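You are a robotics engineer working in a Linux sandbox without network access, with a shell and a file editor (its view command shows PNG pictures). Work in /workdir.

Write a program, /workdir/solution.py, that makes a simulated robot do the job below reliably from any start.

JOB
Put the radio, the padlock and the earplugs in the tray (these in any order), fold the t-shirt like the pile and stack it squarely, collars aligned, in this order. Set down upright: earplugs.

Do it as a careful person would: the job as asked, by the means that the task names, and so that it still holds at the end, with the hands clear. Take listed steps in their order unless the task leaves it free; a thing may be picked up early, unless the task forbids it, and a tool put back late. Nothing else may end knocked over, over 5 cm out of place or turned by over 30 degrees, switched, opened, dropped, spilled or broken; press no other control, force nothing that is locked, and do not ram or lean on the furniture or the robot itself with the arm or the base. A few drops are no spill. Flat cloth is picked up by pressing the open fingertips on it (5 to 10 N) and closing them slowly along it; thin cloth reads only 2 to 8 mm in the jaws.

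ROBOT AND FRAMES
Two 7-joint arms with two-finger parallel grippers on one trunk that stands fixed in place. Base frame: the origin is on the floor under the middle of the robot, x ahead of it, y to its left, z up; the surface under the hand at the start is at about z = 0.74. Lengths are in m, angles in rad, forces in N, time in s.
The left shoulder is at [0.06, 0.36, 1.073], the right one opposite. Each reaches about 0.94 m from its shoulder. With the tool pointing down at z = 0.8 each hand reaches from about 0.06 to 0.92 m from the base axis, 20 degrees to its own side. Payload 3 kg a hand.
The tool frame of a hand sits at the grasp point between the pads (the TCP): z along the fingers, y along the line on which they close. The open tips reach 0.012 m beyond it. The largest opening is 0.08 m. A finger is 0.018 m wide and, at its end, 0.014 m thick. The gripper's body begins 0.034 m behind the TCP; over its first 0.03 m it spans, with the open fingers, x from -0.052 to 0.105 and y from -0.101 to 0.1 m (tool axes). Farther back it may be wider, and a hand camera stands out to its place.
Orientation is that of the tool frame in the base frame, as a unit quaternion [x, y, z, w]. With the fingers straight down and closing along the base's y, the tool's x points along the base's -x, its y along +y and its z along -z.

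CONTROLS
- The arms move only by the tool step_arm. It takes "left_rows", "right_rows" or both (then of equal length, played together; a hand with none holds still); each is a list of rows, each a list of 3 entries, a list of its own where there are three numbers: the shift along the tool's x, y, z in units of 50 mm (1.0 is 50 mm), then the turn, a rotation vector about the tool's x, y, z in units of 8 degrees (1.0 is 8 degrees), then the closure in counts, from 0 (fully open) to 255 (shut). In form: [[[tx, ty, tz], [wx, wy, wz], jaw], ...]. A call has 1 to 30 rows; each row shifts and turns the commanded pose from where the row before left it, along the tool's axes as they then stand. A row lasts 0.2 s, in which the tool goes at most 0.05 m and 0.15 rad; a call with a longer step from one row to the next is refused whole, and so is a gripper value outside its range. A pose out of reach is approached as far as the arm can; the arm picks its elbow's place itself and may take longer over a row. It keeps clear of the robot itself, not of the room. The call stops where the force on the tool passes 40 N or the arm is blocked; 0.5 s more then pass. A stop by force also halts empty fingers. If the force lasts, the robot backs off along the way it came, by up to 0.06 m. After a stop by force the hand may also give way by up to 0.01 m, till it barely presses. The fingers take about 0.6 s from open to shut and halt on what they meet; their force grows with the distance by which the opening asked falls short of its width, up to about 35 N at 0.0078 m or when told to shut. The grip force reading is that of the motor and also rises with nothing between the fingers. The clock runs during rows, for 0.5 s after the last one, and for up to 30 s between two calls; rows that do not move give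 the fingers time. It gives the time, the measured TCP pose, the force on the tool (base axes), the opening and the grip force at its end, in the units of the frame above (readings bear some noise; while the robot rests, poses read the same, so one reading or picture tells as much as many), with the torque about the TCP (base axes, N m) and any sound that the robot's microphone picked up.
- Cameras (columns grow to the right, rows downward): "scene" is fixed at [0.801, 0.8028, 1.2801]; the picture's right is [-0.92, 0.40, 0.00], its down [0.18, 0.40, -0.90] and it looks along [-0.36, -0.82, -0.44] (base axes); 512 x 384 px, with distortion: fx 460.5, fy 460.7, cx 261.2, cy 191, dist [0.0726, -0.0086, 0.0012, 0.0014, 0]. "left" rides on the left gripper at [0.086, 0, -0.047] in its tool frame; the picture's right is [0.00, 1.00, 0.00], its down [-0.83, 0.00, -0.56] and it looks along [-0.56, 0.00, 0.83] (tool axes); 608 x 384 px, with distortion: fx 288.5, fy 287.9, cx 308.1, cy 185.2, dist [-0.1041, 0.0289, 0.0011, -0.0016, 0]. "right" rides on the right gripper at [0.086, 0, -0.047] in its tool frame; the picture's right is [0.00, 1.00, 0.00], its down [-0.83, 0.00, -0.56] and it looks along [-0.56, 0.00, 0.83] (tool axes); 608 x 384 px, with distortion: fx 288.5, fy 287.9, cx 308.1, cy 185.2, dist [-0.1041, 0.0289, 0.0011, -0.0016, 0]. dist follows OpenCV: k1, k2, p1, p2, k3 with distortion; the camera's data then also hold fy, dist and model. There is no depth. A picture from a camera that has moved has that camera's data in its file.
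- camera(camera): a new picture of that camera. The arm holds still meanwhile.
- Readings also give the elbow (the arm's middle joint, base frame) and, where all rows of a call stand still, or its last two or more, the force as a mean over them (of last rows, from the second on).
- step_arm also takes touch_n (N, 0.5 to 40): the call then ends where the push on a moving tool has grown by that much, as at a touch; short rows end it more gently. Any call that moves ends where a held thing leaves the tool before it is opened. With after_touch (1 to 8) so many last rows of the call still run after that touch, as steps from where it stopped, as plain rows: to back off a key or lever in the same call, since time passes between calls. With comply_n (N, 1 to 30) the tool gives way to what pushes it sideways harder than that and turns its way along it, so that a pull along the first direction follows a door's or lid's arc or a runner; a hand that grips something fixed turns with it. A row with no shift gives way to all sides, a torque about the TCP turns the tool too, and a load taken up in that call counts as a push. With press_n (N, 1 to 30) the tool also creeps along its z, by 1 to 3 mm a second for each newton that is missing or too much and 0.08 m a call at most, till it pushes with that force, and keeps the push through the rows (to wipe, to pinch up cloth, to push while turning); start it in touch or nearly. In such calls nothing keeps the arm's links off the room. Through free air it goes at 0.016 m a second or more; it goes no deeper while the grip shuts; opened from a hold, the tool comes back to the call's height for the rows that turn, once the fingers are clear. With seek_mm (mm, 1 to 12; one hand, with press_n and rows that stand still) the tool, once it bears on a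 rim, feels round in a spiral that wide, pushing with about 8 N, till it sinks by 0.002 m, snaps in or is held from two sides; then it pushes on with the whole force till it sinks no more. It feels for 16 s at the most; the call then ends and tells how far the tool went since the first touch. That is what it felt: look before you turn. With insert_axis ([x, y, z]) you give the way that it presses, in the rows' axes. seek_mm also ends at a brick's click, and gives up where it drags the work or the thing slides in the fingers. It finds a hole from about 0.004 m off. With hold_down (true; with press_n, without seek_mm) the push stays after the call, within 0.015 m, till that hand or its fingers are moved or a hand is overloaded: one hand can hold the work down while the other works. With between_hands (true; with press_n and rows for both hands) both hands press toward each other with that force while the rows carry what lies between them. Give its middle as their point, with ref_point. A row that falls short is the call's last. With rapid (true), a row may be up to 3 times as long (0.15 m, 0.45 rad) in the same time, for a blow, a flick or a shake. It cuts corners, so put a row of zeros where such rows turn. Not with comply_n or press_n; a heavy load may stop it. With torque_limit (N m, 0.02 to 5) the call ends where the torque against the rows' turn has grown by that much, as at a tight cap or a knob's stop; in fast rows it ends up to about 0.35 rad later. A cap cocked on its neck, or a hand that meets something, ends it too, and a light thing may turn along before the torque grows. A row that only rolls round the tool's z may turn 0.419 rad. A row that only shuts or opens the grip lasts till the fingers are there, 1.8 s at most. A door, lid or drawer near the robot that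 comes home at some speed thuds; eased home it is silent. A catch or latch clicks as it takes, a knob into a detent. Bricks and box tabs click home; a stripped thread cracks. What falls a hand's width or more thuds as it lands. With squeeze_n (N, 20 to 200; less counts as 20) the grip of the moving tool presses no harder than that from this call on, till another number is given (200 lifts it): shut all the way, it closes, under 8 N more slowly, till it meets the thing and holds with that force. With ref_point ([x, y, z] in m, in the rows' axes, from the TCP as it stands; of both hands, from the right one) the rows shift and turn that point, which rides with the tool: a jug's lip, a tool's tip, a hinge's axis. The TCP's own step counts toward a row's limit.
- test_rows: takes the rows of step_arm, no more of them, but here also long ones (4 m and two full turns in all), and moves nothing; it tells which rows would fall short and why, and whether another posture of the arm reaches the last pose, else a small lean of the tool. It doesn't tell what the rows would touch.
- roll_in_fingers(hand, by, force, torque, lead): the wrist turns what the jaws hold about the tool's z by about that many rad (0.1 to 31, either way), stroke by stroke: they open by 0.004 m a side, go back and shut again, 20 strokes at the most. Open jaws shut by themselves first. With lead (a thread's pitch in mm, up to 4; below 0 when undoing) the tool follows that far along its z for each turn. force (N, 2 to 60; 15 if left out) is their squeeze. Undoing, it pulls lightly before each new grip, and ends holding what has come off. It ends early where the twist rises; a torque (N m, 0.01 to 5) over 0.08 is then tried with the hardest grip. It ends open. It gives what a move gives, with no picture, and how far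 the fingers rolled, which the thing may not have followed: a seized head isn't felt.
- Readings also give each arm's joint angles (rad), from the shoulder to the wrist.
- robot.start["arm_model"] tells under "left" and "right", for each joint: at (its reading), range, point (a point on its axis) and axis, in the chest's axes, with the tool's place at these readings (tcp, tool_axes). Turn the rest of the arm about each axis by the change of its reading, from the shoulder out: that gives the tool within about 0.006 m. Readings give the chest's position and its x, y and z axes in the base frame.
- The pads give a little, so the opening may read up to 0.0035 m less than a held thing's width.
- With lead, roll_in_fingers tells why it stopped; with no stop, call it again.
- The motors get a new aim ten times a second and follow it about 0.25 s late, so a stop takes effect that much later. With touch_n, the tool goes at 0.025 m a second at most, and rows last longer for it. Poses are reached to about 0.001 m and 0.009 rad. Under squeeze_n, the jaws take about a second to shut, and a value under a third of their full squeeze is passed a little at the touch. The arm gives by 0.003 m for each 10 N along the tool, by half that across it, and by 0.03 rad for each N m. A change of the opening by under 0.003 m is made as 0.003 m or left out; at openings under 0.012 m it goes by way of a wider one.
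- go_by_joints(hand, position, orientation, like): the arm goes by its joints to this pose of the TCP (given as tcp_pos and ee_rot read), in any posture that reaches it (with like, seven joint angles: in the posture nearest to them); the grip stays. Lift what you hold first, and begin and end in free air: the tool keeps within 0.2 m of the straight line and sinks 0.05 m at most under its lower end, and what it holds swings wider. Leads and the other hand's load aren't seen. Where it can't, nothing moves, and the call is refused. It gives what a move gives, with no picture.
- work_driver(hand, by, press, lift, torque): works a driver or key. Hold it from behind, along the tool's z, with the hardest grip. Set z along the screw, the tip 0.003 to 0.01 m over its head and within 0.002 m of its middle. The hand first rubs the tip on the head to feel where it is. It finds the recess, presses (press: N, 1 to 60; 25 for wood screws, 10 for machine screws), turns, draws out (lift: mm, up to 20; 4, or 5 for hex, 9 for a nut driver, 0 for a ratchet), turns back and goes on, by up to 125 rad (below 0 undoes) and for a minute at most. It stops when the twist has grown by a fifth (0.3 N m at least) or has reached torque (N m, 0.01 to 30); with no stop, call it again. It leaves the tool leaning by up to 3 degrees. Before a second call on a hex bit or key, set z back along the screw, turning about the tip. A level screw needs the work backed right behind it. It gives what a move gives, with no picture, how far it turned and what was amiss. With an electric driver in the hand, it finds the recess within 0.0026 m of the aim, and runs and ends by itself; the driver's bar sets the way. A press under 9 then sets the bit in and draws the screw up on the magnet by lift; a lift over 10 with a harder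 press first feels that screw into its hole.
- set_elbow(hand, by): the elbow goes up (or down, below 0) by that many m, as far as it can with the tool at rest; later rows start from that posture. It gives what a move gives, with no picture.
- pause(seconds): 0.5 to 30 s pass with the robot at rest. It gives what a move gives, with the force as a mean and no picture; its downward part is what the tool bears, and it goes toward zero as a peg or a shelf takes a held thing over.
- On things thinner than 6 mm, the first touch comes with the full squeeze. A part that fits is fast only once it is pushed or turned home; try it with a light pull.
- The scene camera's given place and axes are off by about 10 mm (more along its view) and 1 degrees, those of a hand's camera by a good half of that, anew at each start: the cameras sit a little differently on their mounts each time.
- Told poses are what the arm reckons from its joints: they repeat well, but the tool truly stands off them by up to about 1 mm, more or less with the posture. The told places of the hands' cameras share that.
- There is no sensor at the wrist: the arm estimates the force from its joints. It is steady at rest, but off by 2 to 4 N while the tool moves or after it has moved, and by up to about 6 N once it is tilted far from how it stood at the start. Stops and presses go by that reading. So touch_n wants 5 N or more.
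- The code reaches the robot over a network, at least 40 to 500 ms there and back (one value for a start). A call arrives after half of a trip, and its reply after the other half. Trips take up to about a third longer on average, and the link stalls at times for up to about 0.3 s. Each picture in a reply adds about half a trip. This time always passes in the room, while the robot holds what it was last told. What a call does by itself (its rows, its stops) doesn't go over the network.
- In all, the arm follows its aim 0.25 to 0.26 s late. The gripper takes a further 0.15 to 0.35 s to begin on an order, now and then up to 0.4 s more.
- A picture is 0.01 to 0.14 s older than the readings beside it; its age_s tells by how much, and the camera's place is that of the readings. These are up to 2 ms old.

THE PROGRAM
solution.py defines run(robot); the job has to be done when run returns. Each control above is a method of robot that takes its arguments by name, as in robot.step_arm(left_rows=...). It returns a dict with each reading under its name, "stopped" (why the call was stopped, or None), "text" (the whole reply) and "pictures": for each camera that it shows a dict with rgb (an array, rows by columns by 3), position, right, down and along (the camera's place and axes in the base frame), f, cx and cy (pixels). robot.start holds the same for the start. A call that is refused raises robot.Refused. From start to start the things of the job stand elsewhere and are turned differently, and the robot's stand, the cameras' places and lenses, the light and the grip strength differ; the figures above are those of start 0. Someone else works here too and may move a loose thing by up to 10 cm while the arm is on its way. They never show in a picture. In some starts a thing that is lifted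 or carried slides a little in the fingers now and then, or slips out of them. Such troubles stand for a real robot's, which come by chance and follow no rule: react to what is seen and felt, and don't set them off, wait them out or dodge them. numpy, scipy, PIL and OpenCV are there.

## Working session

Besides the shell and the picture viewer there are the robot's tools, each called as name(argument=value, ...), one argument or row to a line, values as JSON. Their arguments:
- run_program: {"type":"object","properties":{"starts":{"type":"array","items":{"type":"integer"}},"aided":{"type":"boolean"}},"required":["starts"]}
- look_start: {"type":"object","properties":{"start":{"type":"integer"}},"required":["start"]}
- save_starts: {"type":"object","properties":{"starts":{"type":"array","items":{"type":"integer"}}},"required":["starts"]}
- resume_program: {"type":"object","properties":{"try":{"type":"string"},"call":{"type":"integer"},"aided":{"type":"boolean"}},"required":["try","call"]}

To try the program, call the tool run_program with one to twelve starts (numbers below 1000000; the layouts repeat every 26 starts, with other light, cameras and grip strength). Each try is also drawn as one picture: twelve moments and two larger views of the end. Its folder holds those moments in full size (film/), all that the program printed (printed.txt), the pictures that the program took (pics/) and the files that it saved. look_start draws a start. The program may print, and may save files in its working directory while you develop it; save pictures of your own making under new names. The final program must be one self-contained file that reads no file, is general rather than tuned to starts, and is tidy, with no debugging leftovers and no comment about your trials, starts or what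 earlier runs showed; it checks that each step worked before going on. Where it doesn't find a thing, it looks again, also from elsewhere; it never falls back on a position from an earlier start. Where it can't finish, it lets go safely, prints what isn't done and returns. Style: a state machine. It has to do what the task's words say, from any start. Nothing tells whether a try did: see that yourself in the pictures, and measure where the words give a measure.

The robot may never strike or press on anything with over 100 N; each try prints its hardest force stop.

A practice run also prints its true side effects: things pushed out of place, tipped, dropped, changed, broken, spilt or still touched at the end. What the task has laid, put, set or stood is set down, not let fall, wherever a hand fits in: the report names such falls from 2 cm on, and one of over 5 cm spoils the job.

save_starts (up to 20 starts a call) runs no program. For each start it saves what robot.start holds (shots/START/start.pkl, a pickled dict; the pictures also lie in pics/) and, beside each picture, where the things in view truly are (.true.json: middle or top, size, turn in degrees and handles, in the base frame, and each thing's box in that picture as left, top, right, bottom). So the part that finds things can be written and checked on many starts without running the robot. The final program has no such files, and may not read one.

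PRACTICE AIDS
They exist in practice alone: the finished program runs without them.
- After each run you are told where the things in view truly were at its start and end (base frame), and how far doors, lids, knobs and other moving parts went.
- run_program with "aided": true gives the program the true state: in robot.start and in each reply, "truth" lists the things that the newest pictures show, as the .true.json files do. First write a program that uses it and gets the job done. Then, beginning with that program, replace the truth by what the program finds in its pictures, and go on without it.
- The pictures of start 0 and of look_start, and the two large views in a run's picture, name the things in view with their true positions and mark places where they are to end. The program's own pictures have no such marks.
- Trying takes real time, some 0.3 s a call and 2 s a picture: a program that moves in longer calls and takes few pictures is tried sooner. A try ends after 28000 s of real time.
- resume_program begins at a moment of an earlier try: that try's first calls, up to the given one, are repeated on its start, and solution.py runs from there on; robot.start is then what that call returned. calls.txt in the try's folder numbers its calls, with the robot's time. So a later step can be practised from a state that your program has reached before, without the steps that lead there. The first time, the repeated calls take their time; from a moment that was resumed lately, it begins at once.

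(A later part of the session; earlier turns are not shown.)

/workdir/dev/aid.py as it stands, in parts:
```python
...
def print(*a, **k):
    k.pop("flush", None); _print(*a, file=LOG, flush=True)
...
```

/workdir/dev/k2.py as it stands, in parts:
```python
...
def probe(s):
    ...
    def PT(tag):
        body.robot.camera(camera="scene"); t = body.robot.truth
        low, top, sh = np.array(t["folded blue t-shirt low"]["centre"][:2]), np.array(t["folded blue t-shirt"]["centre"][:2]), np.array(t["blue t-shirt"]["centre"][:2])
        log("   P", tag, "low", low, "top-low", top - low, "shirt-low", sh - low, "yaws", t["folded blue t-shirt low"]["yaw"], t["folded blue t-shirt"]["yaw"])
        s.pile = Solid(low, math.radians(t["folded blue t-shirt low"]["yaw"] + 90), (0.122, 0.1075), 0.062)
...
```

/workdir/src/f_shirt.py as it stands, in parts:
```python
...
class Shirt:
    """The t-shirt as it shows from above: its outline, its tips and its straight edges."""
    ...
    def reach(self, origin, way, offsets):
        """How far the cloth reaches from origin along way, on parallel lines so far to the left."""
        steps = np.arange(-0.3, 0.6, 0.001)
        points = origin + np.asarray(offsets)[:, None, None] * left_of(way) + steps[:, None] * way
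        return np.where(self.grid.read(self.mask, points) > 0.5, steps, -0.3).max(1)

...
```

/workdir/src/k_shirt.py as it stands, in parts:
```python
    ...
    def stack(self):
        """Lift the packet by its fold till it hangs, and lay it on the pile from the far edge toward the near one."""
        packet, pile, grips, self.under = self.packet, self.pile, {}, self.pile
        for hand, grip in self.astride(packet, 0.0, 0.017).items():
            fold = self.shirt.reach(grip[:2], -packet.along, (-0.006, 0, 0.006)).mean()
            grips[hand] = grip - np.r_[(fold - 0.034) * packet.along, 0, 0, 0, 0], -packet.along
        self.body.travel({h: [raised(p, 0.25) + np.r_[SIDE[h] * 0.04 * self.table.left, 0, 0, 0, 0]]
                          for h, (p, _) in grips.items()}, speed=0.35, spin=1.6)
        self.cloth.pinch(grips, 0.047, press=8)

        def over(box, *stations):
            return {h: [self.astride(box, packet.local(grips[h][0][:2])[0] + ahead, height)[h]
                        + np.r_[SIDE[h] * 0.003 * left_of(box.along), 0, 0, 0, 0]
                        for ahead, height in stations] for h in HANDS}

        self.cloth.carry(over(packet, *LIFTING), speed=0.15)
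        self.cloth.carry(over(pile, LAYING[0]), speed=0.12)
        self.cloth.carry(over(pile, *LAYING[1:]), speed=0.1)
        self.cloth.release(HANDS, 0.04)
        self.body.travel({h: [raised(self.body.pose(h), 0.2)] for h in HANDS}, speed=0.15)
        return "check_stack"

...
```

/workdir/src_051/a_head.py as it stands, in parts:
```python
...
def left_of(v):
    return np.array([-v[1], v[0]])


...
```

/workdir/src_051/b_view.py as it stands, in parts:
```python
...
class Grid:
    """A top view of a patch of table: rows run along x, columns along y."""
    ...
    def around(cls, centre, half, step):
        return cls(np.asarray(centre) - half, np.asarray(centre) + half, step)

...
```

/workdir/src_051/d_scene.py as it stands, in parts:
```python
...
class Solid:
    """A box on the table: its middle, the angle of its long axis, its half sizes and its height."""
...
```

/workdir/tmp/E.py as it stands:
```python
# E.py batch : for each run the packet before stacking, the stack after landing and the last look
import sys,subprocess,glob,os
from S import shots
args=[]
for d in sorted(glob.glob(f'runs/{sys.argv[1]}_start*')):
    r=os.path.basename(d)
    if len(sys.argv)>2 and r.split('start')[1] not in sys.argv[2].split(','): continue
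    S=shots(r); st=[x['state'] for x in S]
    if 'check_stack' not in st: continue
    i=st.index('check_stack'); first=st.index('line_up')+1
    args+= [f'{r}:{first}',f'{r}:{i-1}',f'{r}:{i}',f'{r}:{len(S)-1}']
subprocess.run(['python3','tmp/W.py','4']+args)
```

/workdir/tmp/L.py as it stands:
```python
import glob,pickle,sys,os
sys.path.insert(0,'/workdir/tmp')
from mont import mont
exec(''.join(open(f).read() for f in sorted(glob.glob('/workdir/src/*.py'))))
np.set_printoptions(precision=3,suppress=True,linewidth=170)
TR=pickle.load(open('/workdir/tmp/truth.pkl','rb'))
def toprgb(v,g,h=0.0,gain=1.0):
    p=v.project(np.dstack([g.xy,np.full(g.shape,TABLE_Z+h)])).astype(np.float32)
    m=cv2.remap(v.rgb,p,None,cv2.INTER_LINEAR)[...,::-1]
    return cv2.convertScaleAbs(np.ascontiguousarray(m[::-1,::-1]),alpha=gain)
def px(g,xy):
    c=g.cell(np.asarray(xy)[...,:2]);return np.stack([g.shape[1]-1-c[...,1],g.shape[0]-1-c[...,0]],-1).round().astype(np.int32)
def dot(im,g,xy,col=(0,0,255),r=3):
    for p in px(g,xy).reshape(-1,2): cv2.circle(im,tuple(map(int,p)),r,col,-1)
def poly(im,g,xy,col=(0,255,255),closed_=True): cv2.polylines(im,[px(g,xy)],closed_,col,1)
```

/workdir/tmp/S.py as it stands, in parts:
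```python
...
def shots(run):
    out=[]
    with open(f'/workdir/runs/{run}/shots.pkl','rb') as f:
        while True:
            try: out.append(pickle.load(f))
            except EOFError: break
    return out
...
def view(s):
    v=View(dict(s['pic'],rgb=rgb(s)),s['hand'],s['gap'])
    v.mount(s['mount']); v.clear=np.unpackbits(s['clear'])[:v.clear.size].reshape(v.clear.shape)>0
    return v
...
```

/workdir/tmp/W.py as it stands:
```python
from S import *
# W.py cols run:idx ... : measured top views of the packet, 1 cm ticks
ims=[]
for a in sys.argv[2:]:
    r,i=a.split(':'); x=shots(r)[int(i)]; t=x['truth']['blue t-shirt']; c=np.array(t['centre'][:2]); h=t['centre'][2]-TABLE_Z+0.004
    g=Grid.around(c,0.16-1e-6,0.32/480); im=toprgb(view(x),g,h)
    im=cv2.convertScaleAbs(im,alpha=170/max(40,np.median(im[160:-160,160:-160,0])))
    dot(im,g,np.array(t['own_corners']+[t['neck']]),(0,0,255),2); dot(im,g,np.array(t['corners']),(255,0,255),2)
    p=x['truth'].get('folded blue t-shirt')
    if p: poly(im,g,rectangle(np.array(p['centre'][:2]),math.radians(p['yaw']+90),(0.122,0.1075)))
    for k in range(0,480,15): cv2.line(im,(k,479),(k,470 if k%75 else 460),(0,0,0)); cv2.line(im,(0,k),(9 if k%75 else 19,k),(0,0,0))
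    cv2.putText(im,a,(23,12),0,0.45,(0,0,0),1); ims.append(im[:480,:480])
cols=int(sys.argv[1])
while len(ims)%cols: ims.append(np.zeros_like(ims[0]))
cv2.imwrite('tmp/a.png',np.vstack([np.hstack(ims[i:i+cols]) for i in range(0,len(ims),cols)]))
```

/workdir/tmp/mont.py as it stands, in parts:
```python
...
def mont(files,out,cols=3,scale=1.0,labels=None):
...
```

View /workdir/tmp/a.png

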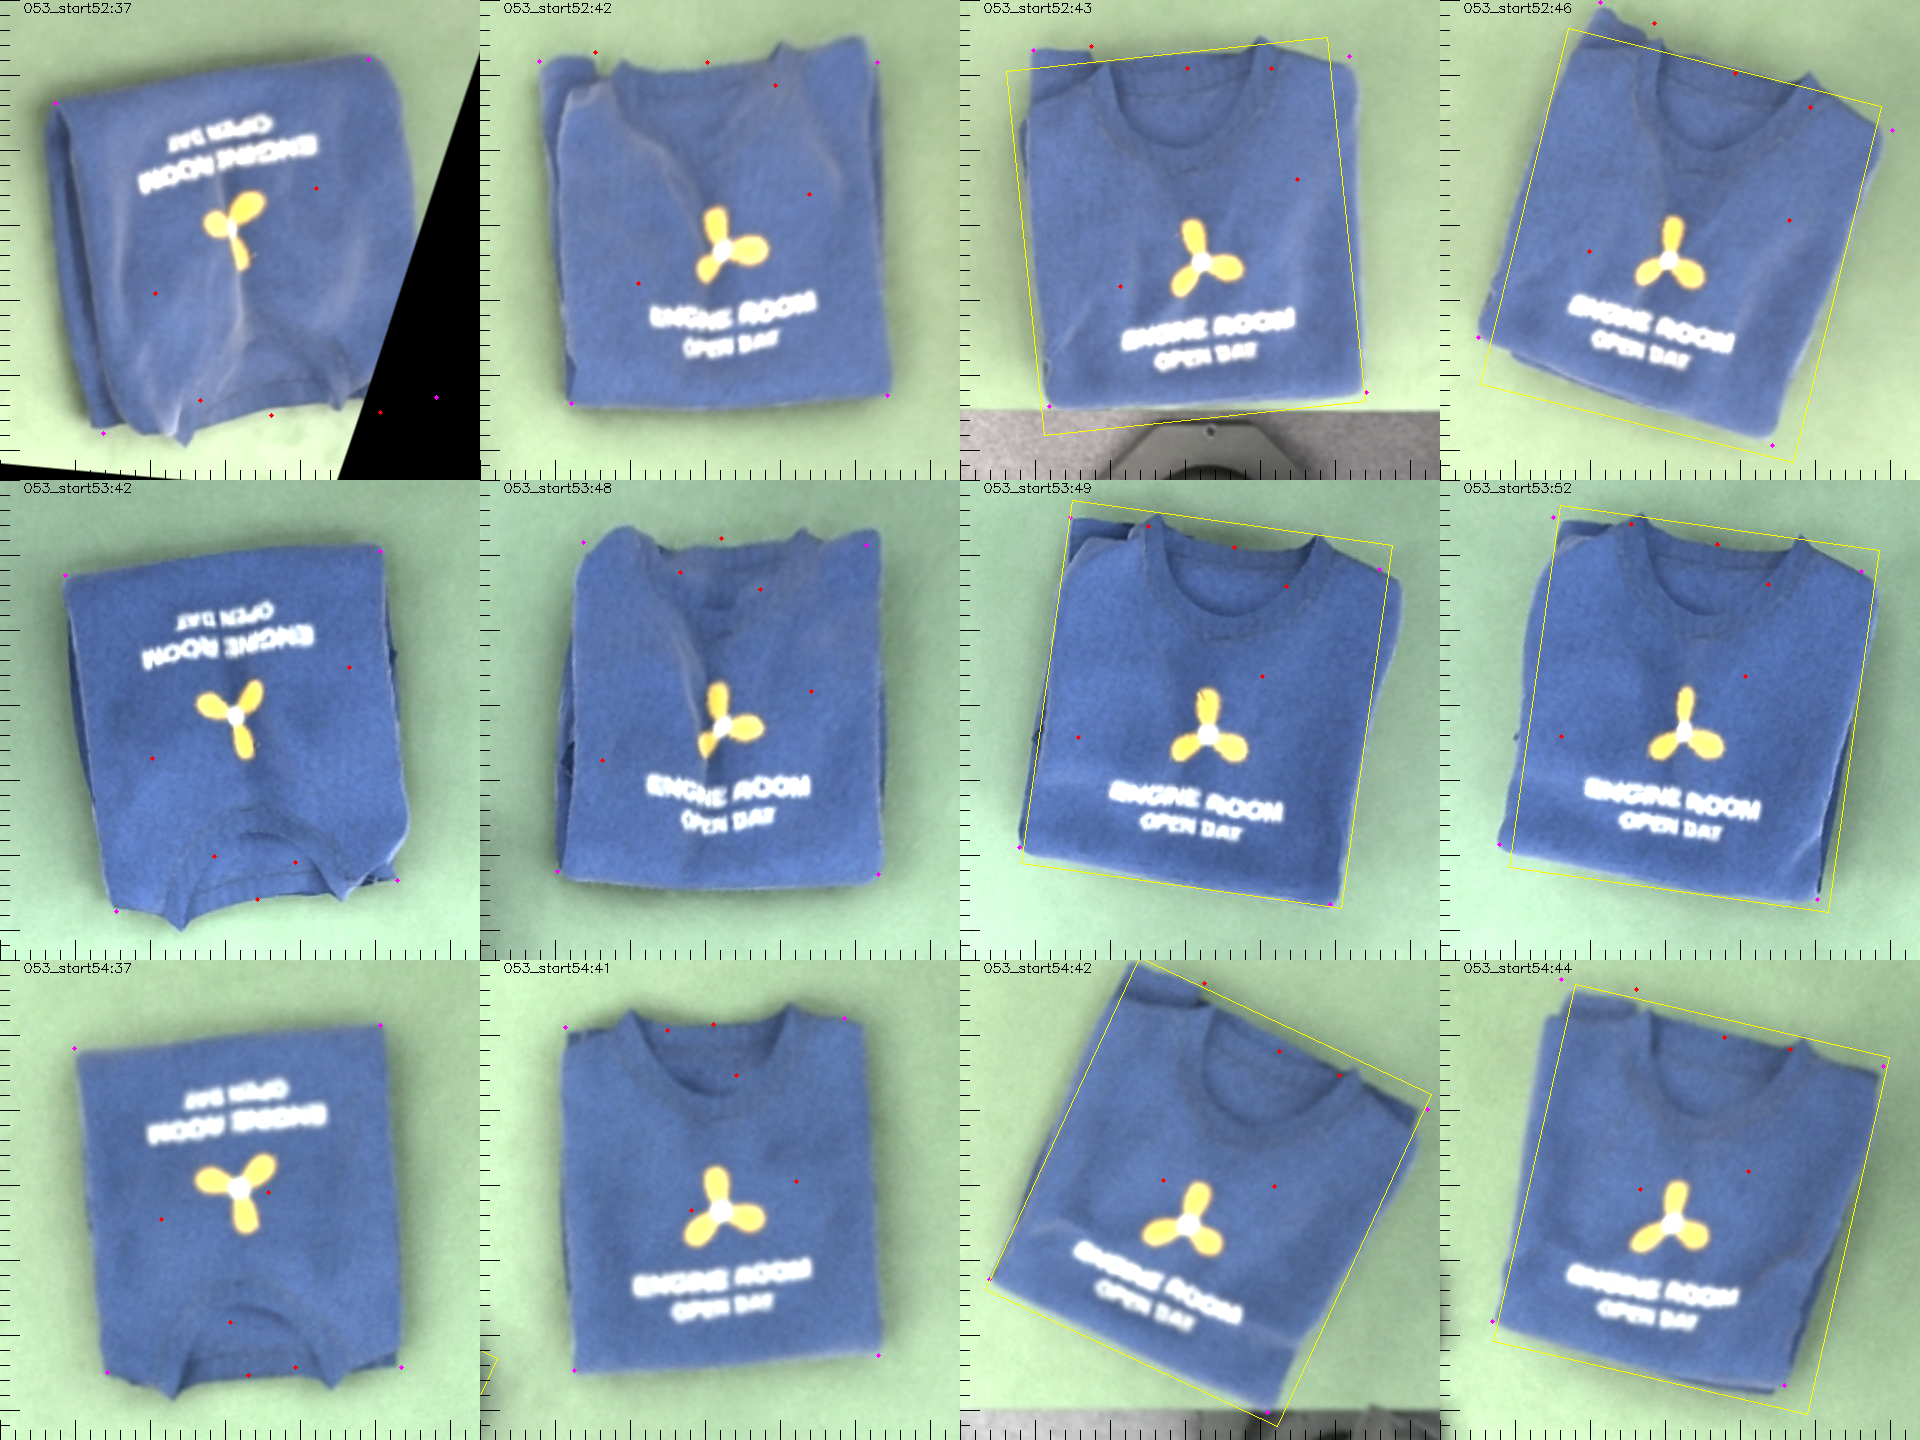

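```bash
cd /workdir && export PYTHONPATH=$PYTHONPATH:tmp && python3 tmp/E.py 053 55,60,61; for s in 52 53 54 55 60 61; do echo "== $s"; grep -E "SHIRT|^STATE (push|pull|return|stack)" runs/053_start$s/log.txt | sed -n '/line_up\|pull_pile\|slide_packet/,$p' | sed -e 's/\[\[.*PILE//' | cut -c1-120; done
```

```text
== 52
   SHIRT -> pull_pile  [([0.784, 0.327], -72.0), ([0.793, 0.34], -74.0)]
STATE pull_pile after #152 cpu 21.5
   SHIRT -> slide_packet  [([0.735, 0.329], -72.0), ([0.745, 0.342], -74.0)]
   SHIRT -> push_pile  [([0.735, 0.329], -72.0), ([0.745, 0.342], -74.0)]
STATE push_pile after #175 cpu 25.4
   SHIRT -> stack  [([0.574, 0.207], -83.0), ([0.584, 0.215], -86.0)]
STATE stack after #184 cpu 26.2
   SHIRT -> return_pile  [([0.573, 0.207], -84.0), ([0.584, 0.214], -86.0)]
STATE return_pile after #196 cpu 26.9
   SHIRT -> return_pile  [([0.726, 0.292], -98.0), ([0.727, 0.28], -100.0)]
STATE return_pile after #204 cpu 27.3
   SHIRT -> return_pile  [([0.735, 0.327], -99.0), ([0.737, 0.315], -102.0)]
STATE return_pile after #212 cpu 27.7
   SHIRT -> return_pile  [([0.784, 0.317], -104.0), ([0.786, 0.308], -107.0)]
STATE return_pile after #220 cpu 28.0
   SHIRT -> finish  [([0.784, 0.317], -104.0), ([0.786, 0.308], -107.0)]
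== 53
   SHIRT -> slide_packet  [([0.652, 0.3], -98.0), ([0.661, 0.295], -101.0)]
   SHIRT -> push_pile  [([0.652, 0.3], -98.0), ([0.661, 0.295], -101.0)]
STATE push_pile after #182 cpu 23.1
   SHIRT -> slide_packet  [([0.606, 0.264], -98.0), ([0.615, 0.259], -101.0)]
   SHIRT -> stack  [([0.606, 0.264], -98.0), ([0.615, 0.259], -101.0)]
STATE stack after #203 cpu 24.6
   SHIRT -> tuck_in  [([0.606, 0.264], -98.0), ([0.615, 0.259], -101.0)]
   SHIRT -> return_pile  [([0.606, 0.264], -98.0), ([0.615, 0.259], -101.0)]
STATE return_pile after #220 cpu 25.9
   SHIRT -> return_pile  [([0.619, 0.268], -101.0), ([0.624, 0.262], -102.0)]
STATE return_pile after #228 cpu 26.2
   SHIRT -> return_pile  [([0.644, 0.293], -98.0), ([0.646, 0.283], -101.0)]
STATE return_pile after #236 cpu 26.5
   SHIRT -> finish  [([0.644, 0.293], -98.0), ([0.646, 0.283], -101.0)]
== 54
   SHIRT -> slide_packet  [([0.688, 0.446], -106.0), ([0.697, 0.445], -108.0)]
   SHIRT -> push_pile  [([0.688, 0.446], -106.0), ([0.697, 0.445], -108.0)]
STATE push_pile after #164 cpu 22.5
   SHIRT -> stack  [([0.561, 0.364], -115.0), ([0.569, 0.368], -118.0)]
STATE stack after #173 cpu 23.0
   SHIRT -> return_pile  [([0.561, 0.365], -115.0), ([0.568, 0.368], -118.0)]
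STATE return_pile after #185 cpu 23.8
   SHIRT -> return_pile  [([0.658, 0.458], -106.0), ([0.657, 0.45], -109.0)]
STATE return_pile after #193 cpu 24.2
   SHIRT -> return_pile  [([0.688, 0.443], -103.0), ([0.688, 0.433], -106.0)]
STATE return_pile after #201 cpu 24.5
   SHIRT -> finish  [([0.688, 0.443], -103.0), ([0.688, 0.433], -106.0)]
== 55
   SHIRT -> slide_packet  [([0.623, 0.425], -78.0), ([0.633, 0.437], -80.0)]
   SHIRT -> push_pile  [([0.623, 0.425], -78.0), ([0.633, 0.437], -80.0)]
STATE push_pile after #190 cpu 24.2
   SHIRT -> stack  [([0.507, 0.298], -83.0), ([0.517, 0.308], -85.0)]
STATE stack after #199 cpu 25.0
   SHIRT -> return_pile  [([0.507, 0.298], -83.0), ([0.517, 0.308], -85.0)]
STATE return_pile after #211 cpu 25.7
   SHIRT -> return_pile  [([0.633, 0.39], -96.0), ([0.635, 0.382], -98.0)]
STATE return_pile after #219 cpu 26.1
   SHIRT -> return_pile  [([0.605, 0.413], -92.0), ([0.607, 0.408], -94.0)]
STATE return_pile after #227 cpu 26.5
   SHIRT -> finish  [([0.605, 0.413], -92.0), ([0.607, 0.408], -94.0)]
== 60
   SHIRT -> slide_packet  [([0.752, 0.402], -90.0), ([0.76, 0.405], -92.0)]
   SHIRT -> push_pile  [([0.752, 0.402], -90.0), ([0.76, 0.405], -92.0)]
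STATE push_pile after #166 cpu 22.9
   SHIRT -> slide_packet  [([0.66, 0.206], -93.0), ([0.673, 0.207], -96.0)]
   SHIRT -> stack  [([0.66, 0.206], -93.0), ([0.673, 0.207], -96.0)]
STATE stack after #187 cpu 24.3
   SHIRT -> tuck_in  [([0.66, 0.206], -93.0), ([0.673, 0.207], -96.0)]
   SHIRT -> return_pile  [([0.66, 0.206], -93.0), ([0.673, 0.207], -96.0)]
STATE return_pile after #205 cpu 25.6
   SHIRT -> return_pile  [([0.718, 0.401], -87.0), ([0.725, 0.397], -90.0)]
STATE return_pile after #213 cpu 26.0
   SHIRT -> return_pile  [([0.75, 0.401], -85.0), ([0.757, 0.398], -88.0)]
STATE return_pile after #221 cpu 26.3
   SHIRT -> finish  [([0.75, 0.401], -85.0), ([0.757, 0.398], -88.0)]
== 61
   SHIRT -> slide_packet  [([0.685, 0.224], -92.0), ([0.694, 0.226], -95.0)]
   SHIRT -> push_pile  [([0.685, 0.224], -92.0), ([0.694, 0.226], -95.0)]
STATE push_pile after #174 cpu 22.0
   SHIRT -> stack  [([0.632, 0.203], -95.0), ([0.641, 0.201], -98.0)]
STATE stack after #183 cpu 22.7
   SHIRT -> return_pile  [([0.632, 0.203], -95.0), ([0.641, 0.201], -98.0)]
STATE return_pile after #195 cpu 23.5
   SHIRT -> return_pile  [([0.689, 0.215], -98.0), ([0.692, 0.209], -100.0)]
STATE return_pile after #203 cpu 23.8
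   SHIRT -> finish  [([0.689, 0.215], -98.0), ([0.692, 0.209], -100.0)]
```

View /workdir/tmp/a.png

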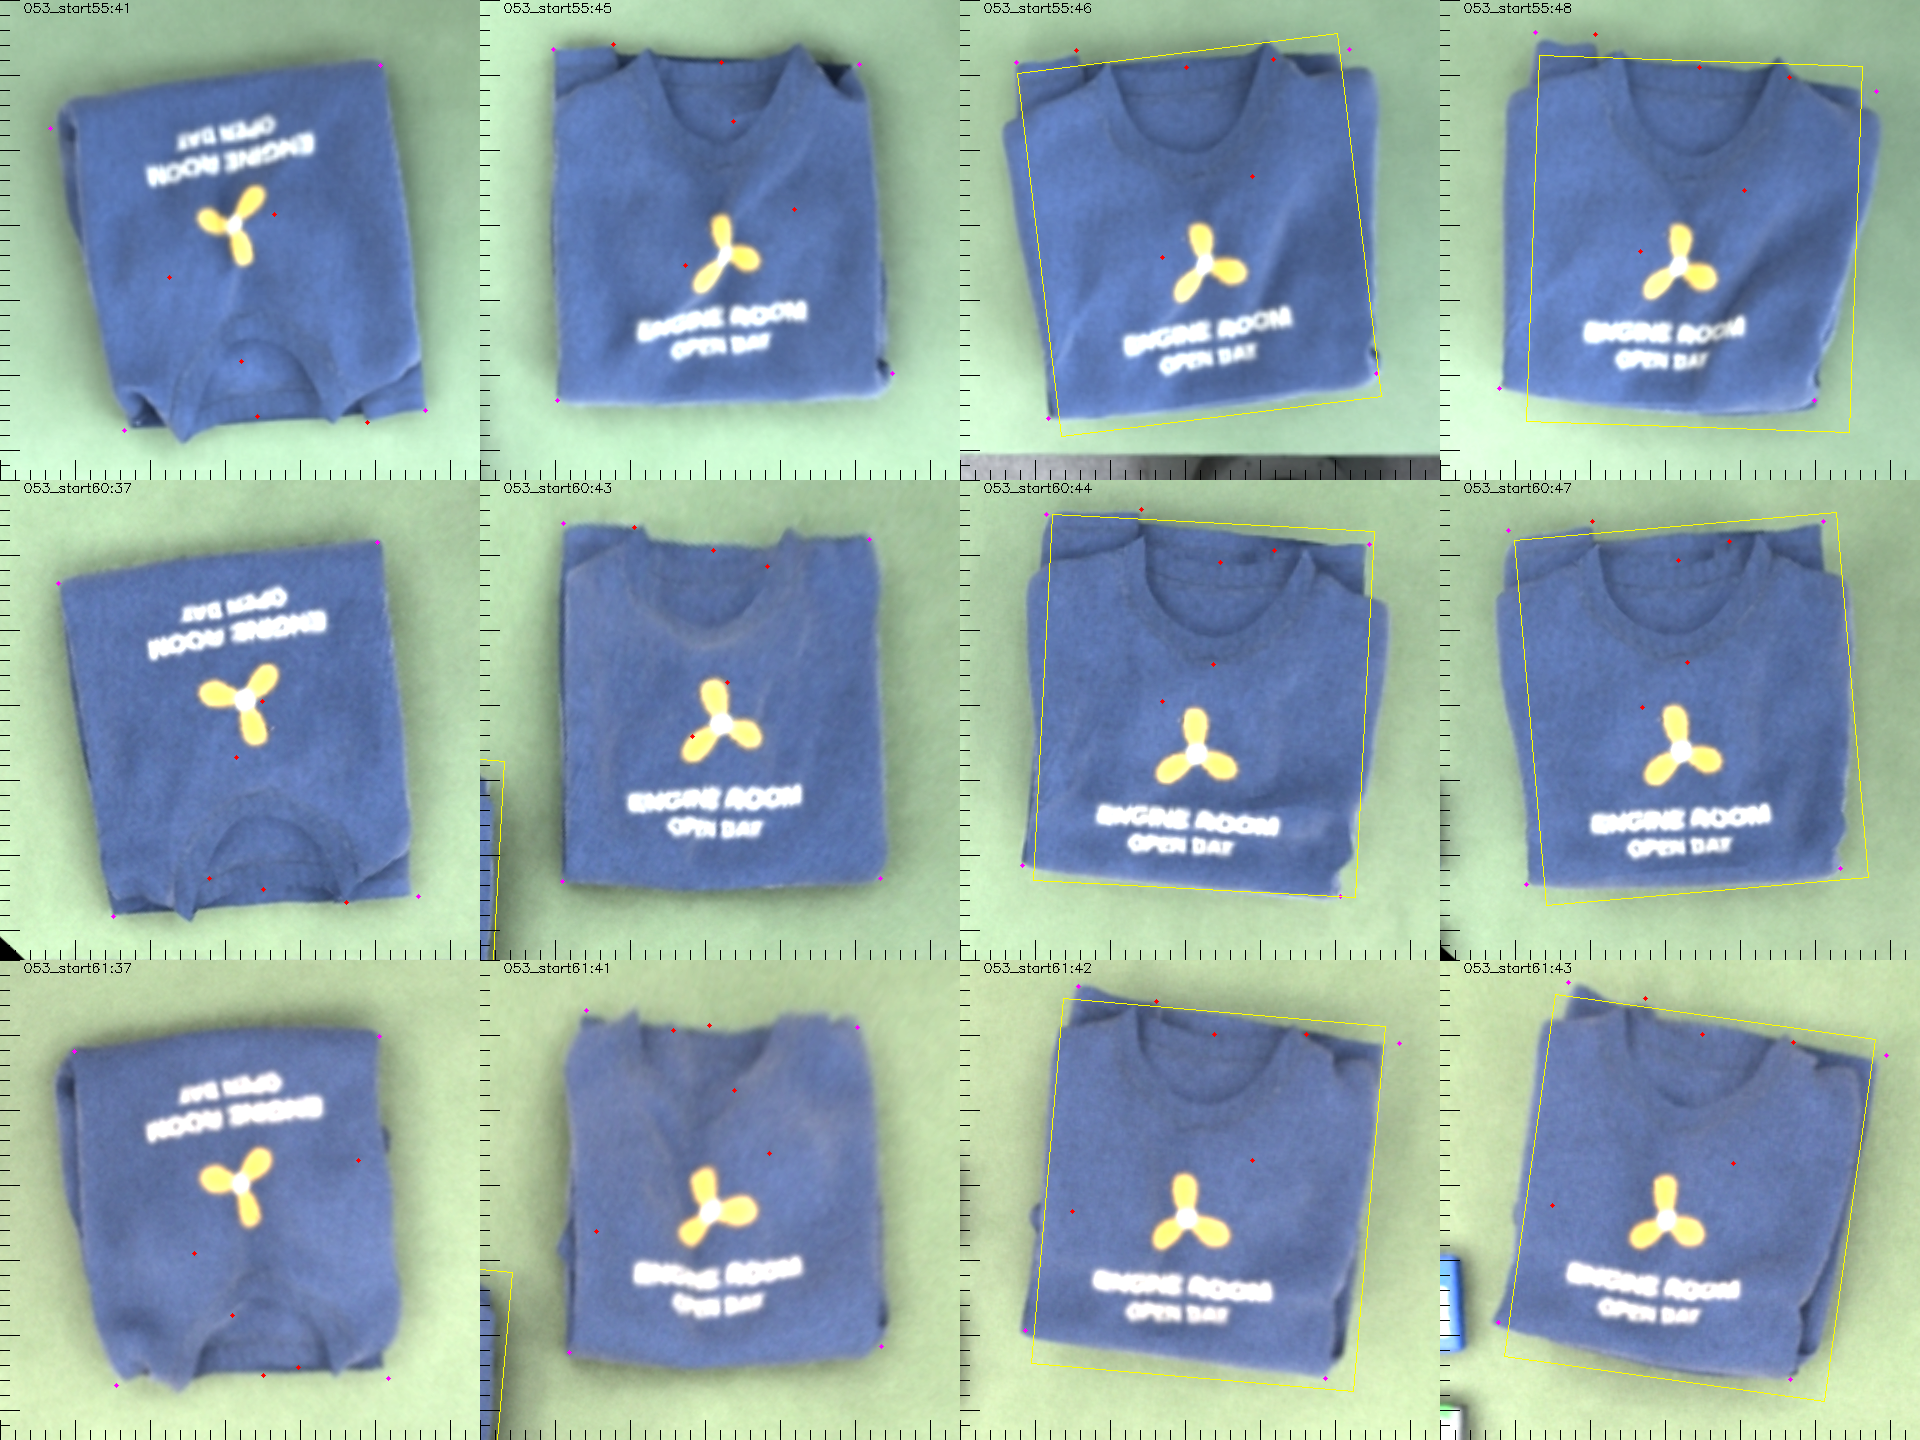

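```bash
cd /workdir && export PYTHONPATH=$PYTHONPATH:tmp && cat > tmp/n5.py <<'E'
from S import *
def frame(x):
    t=x['truth']['folded blue t-shirt']; return Solid(t['centre'][:2],math.radians(t['yaw']+90),(0.122,0.1075),0)
def prof(x,h):
    b=frame(x); sh=Shirt([view(x)],None,b.centre,[],h); st=np.linspace(-0.08,0.08,9)
    return sh,b,np.array([sh.reach(b.centre,b.along,-st),sh.reach(b.centre,-b.along,st),sh.reach(b.centre,left_of(b.along),-st*1.1),sh.reach(b.centre,-left_of(b.along),st*1.1)])*1000
ims=[];labs=[]
for d in sorted(glob.glob(f'runs/{sys.argv[1]}_start*')):
    r=os.path.basename(d); S=shots(r); st=[x['state'] for x in S]
    if 'check_stack' not in st: continue
    i=st.index('check_stack'); print(r)
    for k,h,n in [(i-2,0.035,'pile')]+[(k,0.052,st[k][:6]) for k in range(i,len(S)) if st[k]=='check_stack' or k==len(S)-1]:
        sh,b,p=prof(S[k],h); print(f'  {n:6}',*[f'{a} '+' '.join(f'{v:3.0f}' for v in q[::2]) +' |' for a,q in zip(('far L>R','near','left n>f','right'),p)])
        if n!='return':
            g=Grid.around(b.centre,0.16,0.001); im=toprgb(view(S[k]),g,h,1.3); poly(im,g,b.corners); ims.append(im); labs.append(f'{r} {k}')
mont(ims,'tmp/a.png',6,1.0,labs)
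E
python3 tmp/n5.py 053
```

```text
053_start52
  pile   far L>R -300 -300 -300 -300 -300 | near -300 -300 -300 -300 -300 | left n>f -300 -300 -300 -202 -198 | right -300 -300 -300 411 409 |
  check_ far L>R 136 123 123 121 119 | near 111 113 115 117 120 | left n>f 104 104 103 102 101 | right 114 117 119 124 118 |
  return far L>R 141 127 126 124 122 | near 103 107 112 112 115 | left n>f 119 115 114 111 106 | right  95 101 108 111 119 |
053_start53
  pile   far L>R 112 116 112 113 105 | near 107 113 117 116 112 | left n>f  97  99 101 102  99 | right  94 102 106 105 103 |
  check_ far L>R 112 116 108 111 113 | near 119 121 124 124 125 | left n>f 113 111 110 110 108 | right 106 110 114 120 115 |
  check_ far L>R 112 114 108 111 113 | near 119 121 124 124 125 | left n>f 113 113 110 110 108 | right 108 110 112 120 121 |
  return far L>R 116 117 112 113 114 | near 115 119 122 122 121 | left n>f 117 116 120 121 111 | right 102 104 106 109 111 |
053_start54
  pile   far L>R 114 116 111 114 106 | near 108 112 116 116 112 | left n>f  99 101 102 103 102 | right  95 102 104 104  99 |
  check_ far L>R 124 117 115 112 111 | near 119 120 121 121 118 | left n>f 107 112 113 115 114 | right 101 107 111 117 115 |
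  return far L>R 124 117 118 116 113 | near 114 116 119 120 115 | left n>f 112 114 118 122 123 | right  94  98 103 107 110 |
053_start55
  pile   far L>R 119 118 115 118 110 | near 106 110 113 114 113 | left n>f  95 101 103 104 105 | right  96 102 105 105 100 |
  check_ far L>R -264 -269 -274 -278 -283 | near 295 302 305 314 487 | left n>f -300 -300 -300 -300 -300 | right -300 -300 -300 -300 -300 |
  return far L>R 132 123 122 120 111 | near 109 112 115 113 110 | left n>f 126 127 129 128 129 | right  88 100 109 121 124 |
053_start60
  pile   far L>R 114 115 111 113 103 | near 109 113 117 117 112 | left n>f 100 102 105 105 102 | right  94 101 105 104 100 |
  check_ far L>R 126 121 119 117 113 | near 119 121 123 125 126 | left n>f 114 112 117 121 113 | right 106 115 119 124 104 |
  check_ far L>R 126 121 119 117 113 | near 119 121 123 125 126 | left n>f 114 112 115 119 115 | right 105 115 119 124 104 |
  return far L>R 126 118 119 117 116 | near 114 117 119 120 120 | left n>f 119 117 122 125 122 | right  97 103 109 115  99 |
053_start61
  pile   far L>R 124 123 117 120 110 | near 105 108 111 113 110 | left n>f  94 103 105 105 106 | right  93  99 103 101  98 |
  check_ far L>R 130 123 123 118 114 | near 110 111 113 115 116 | left n>f 115 113 111 113 111 | right  99 106 107 111 107 |
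  return far L>R 130 122 120 117 113 | near 108 113 116 116 110 | left n>f 117 113 116 116 118 | right 100 105 108 111 113 |
```

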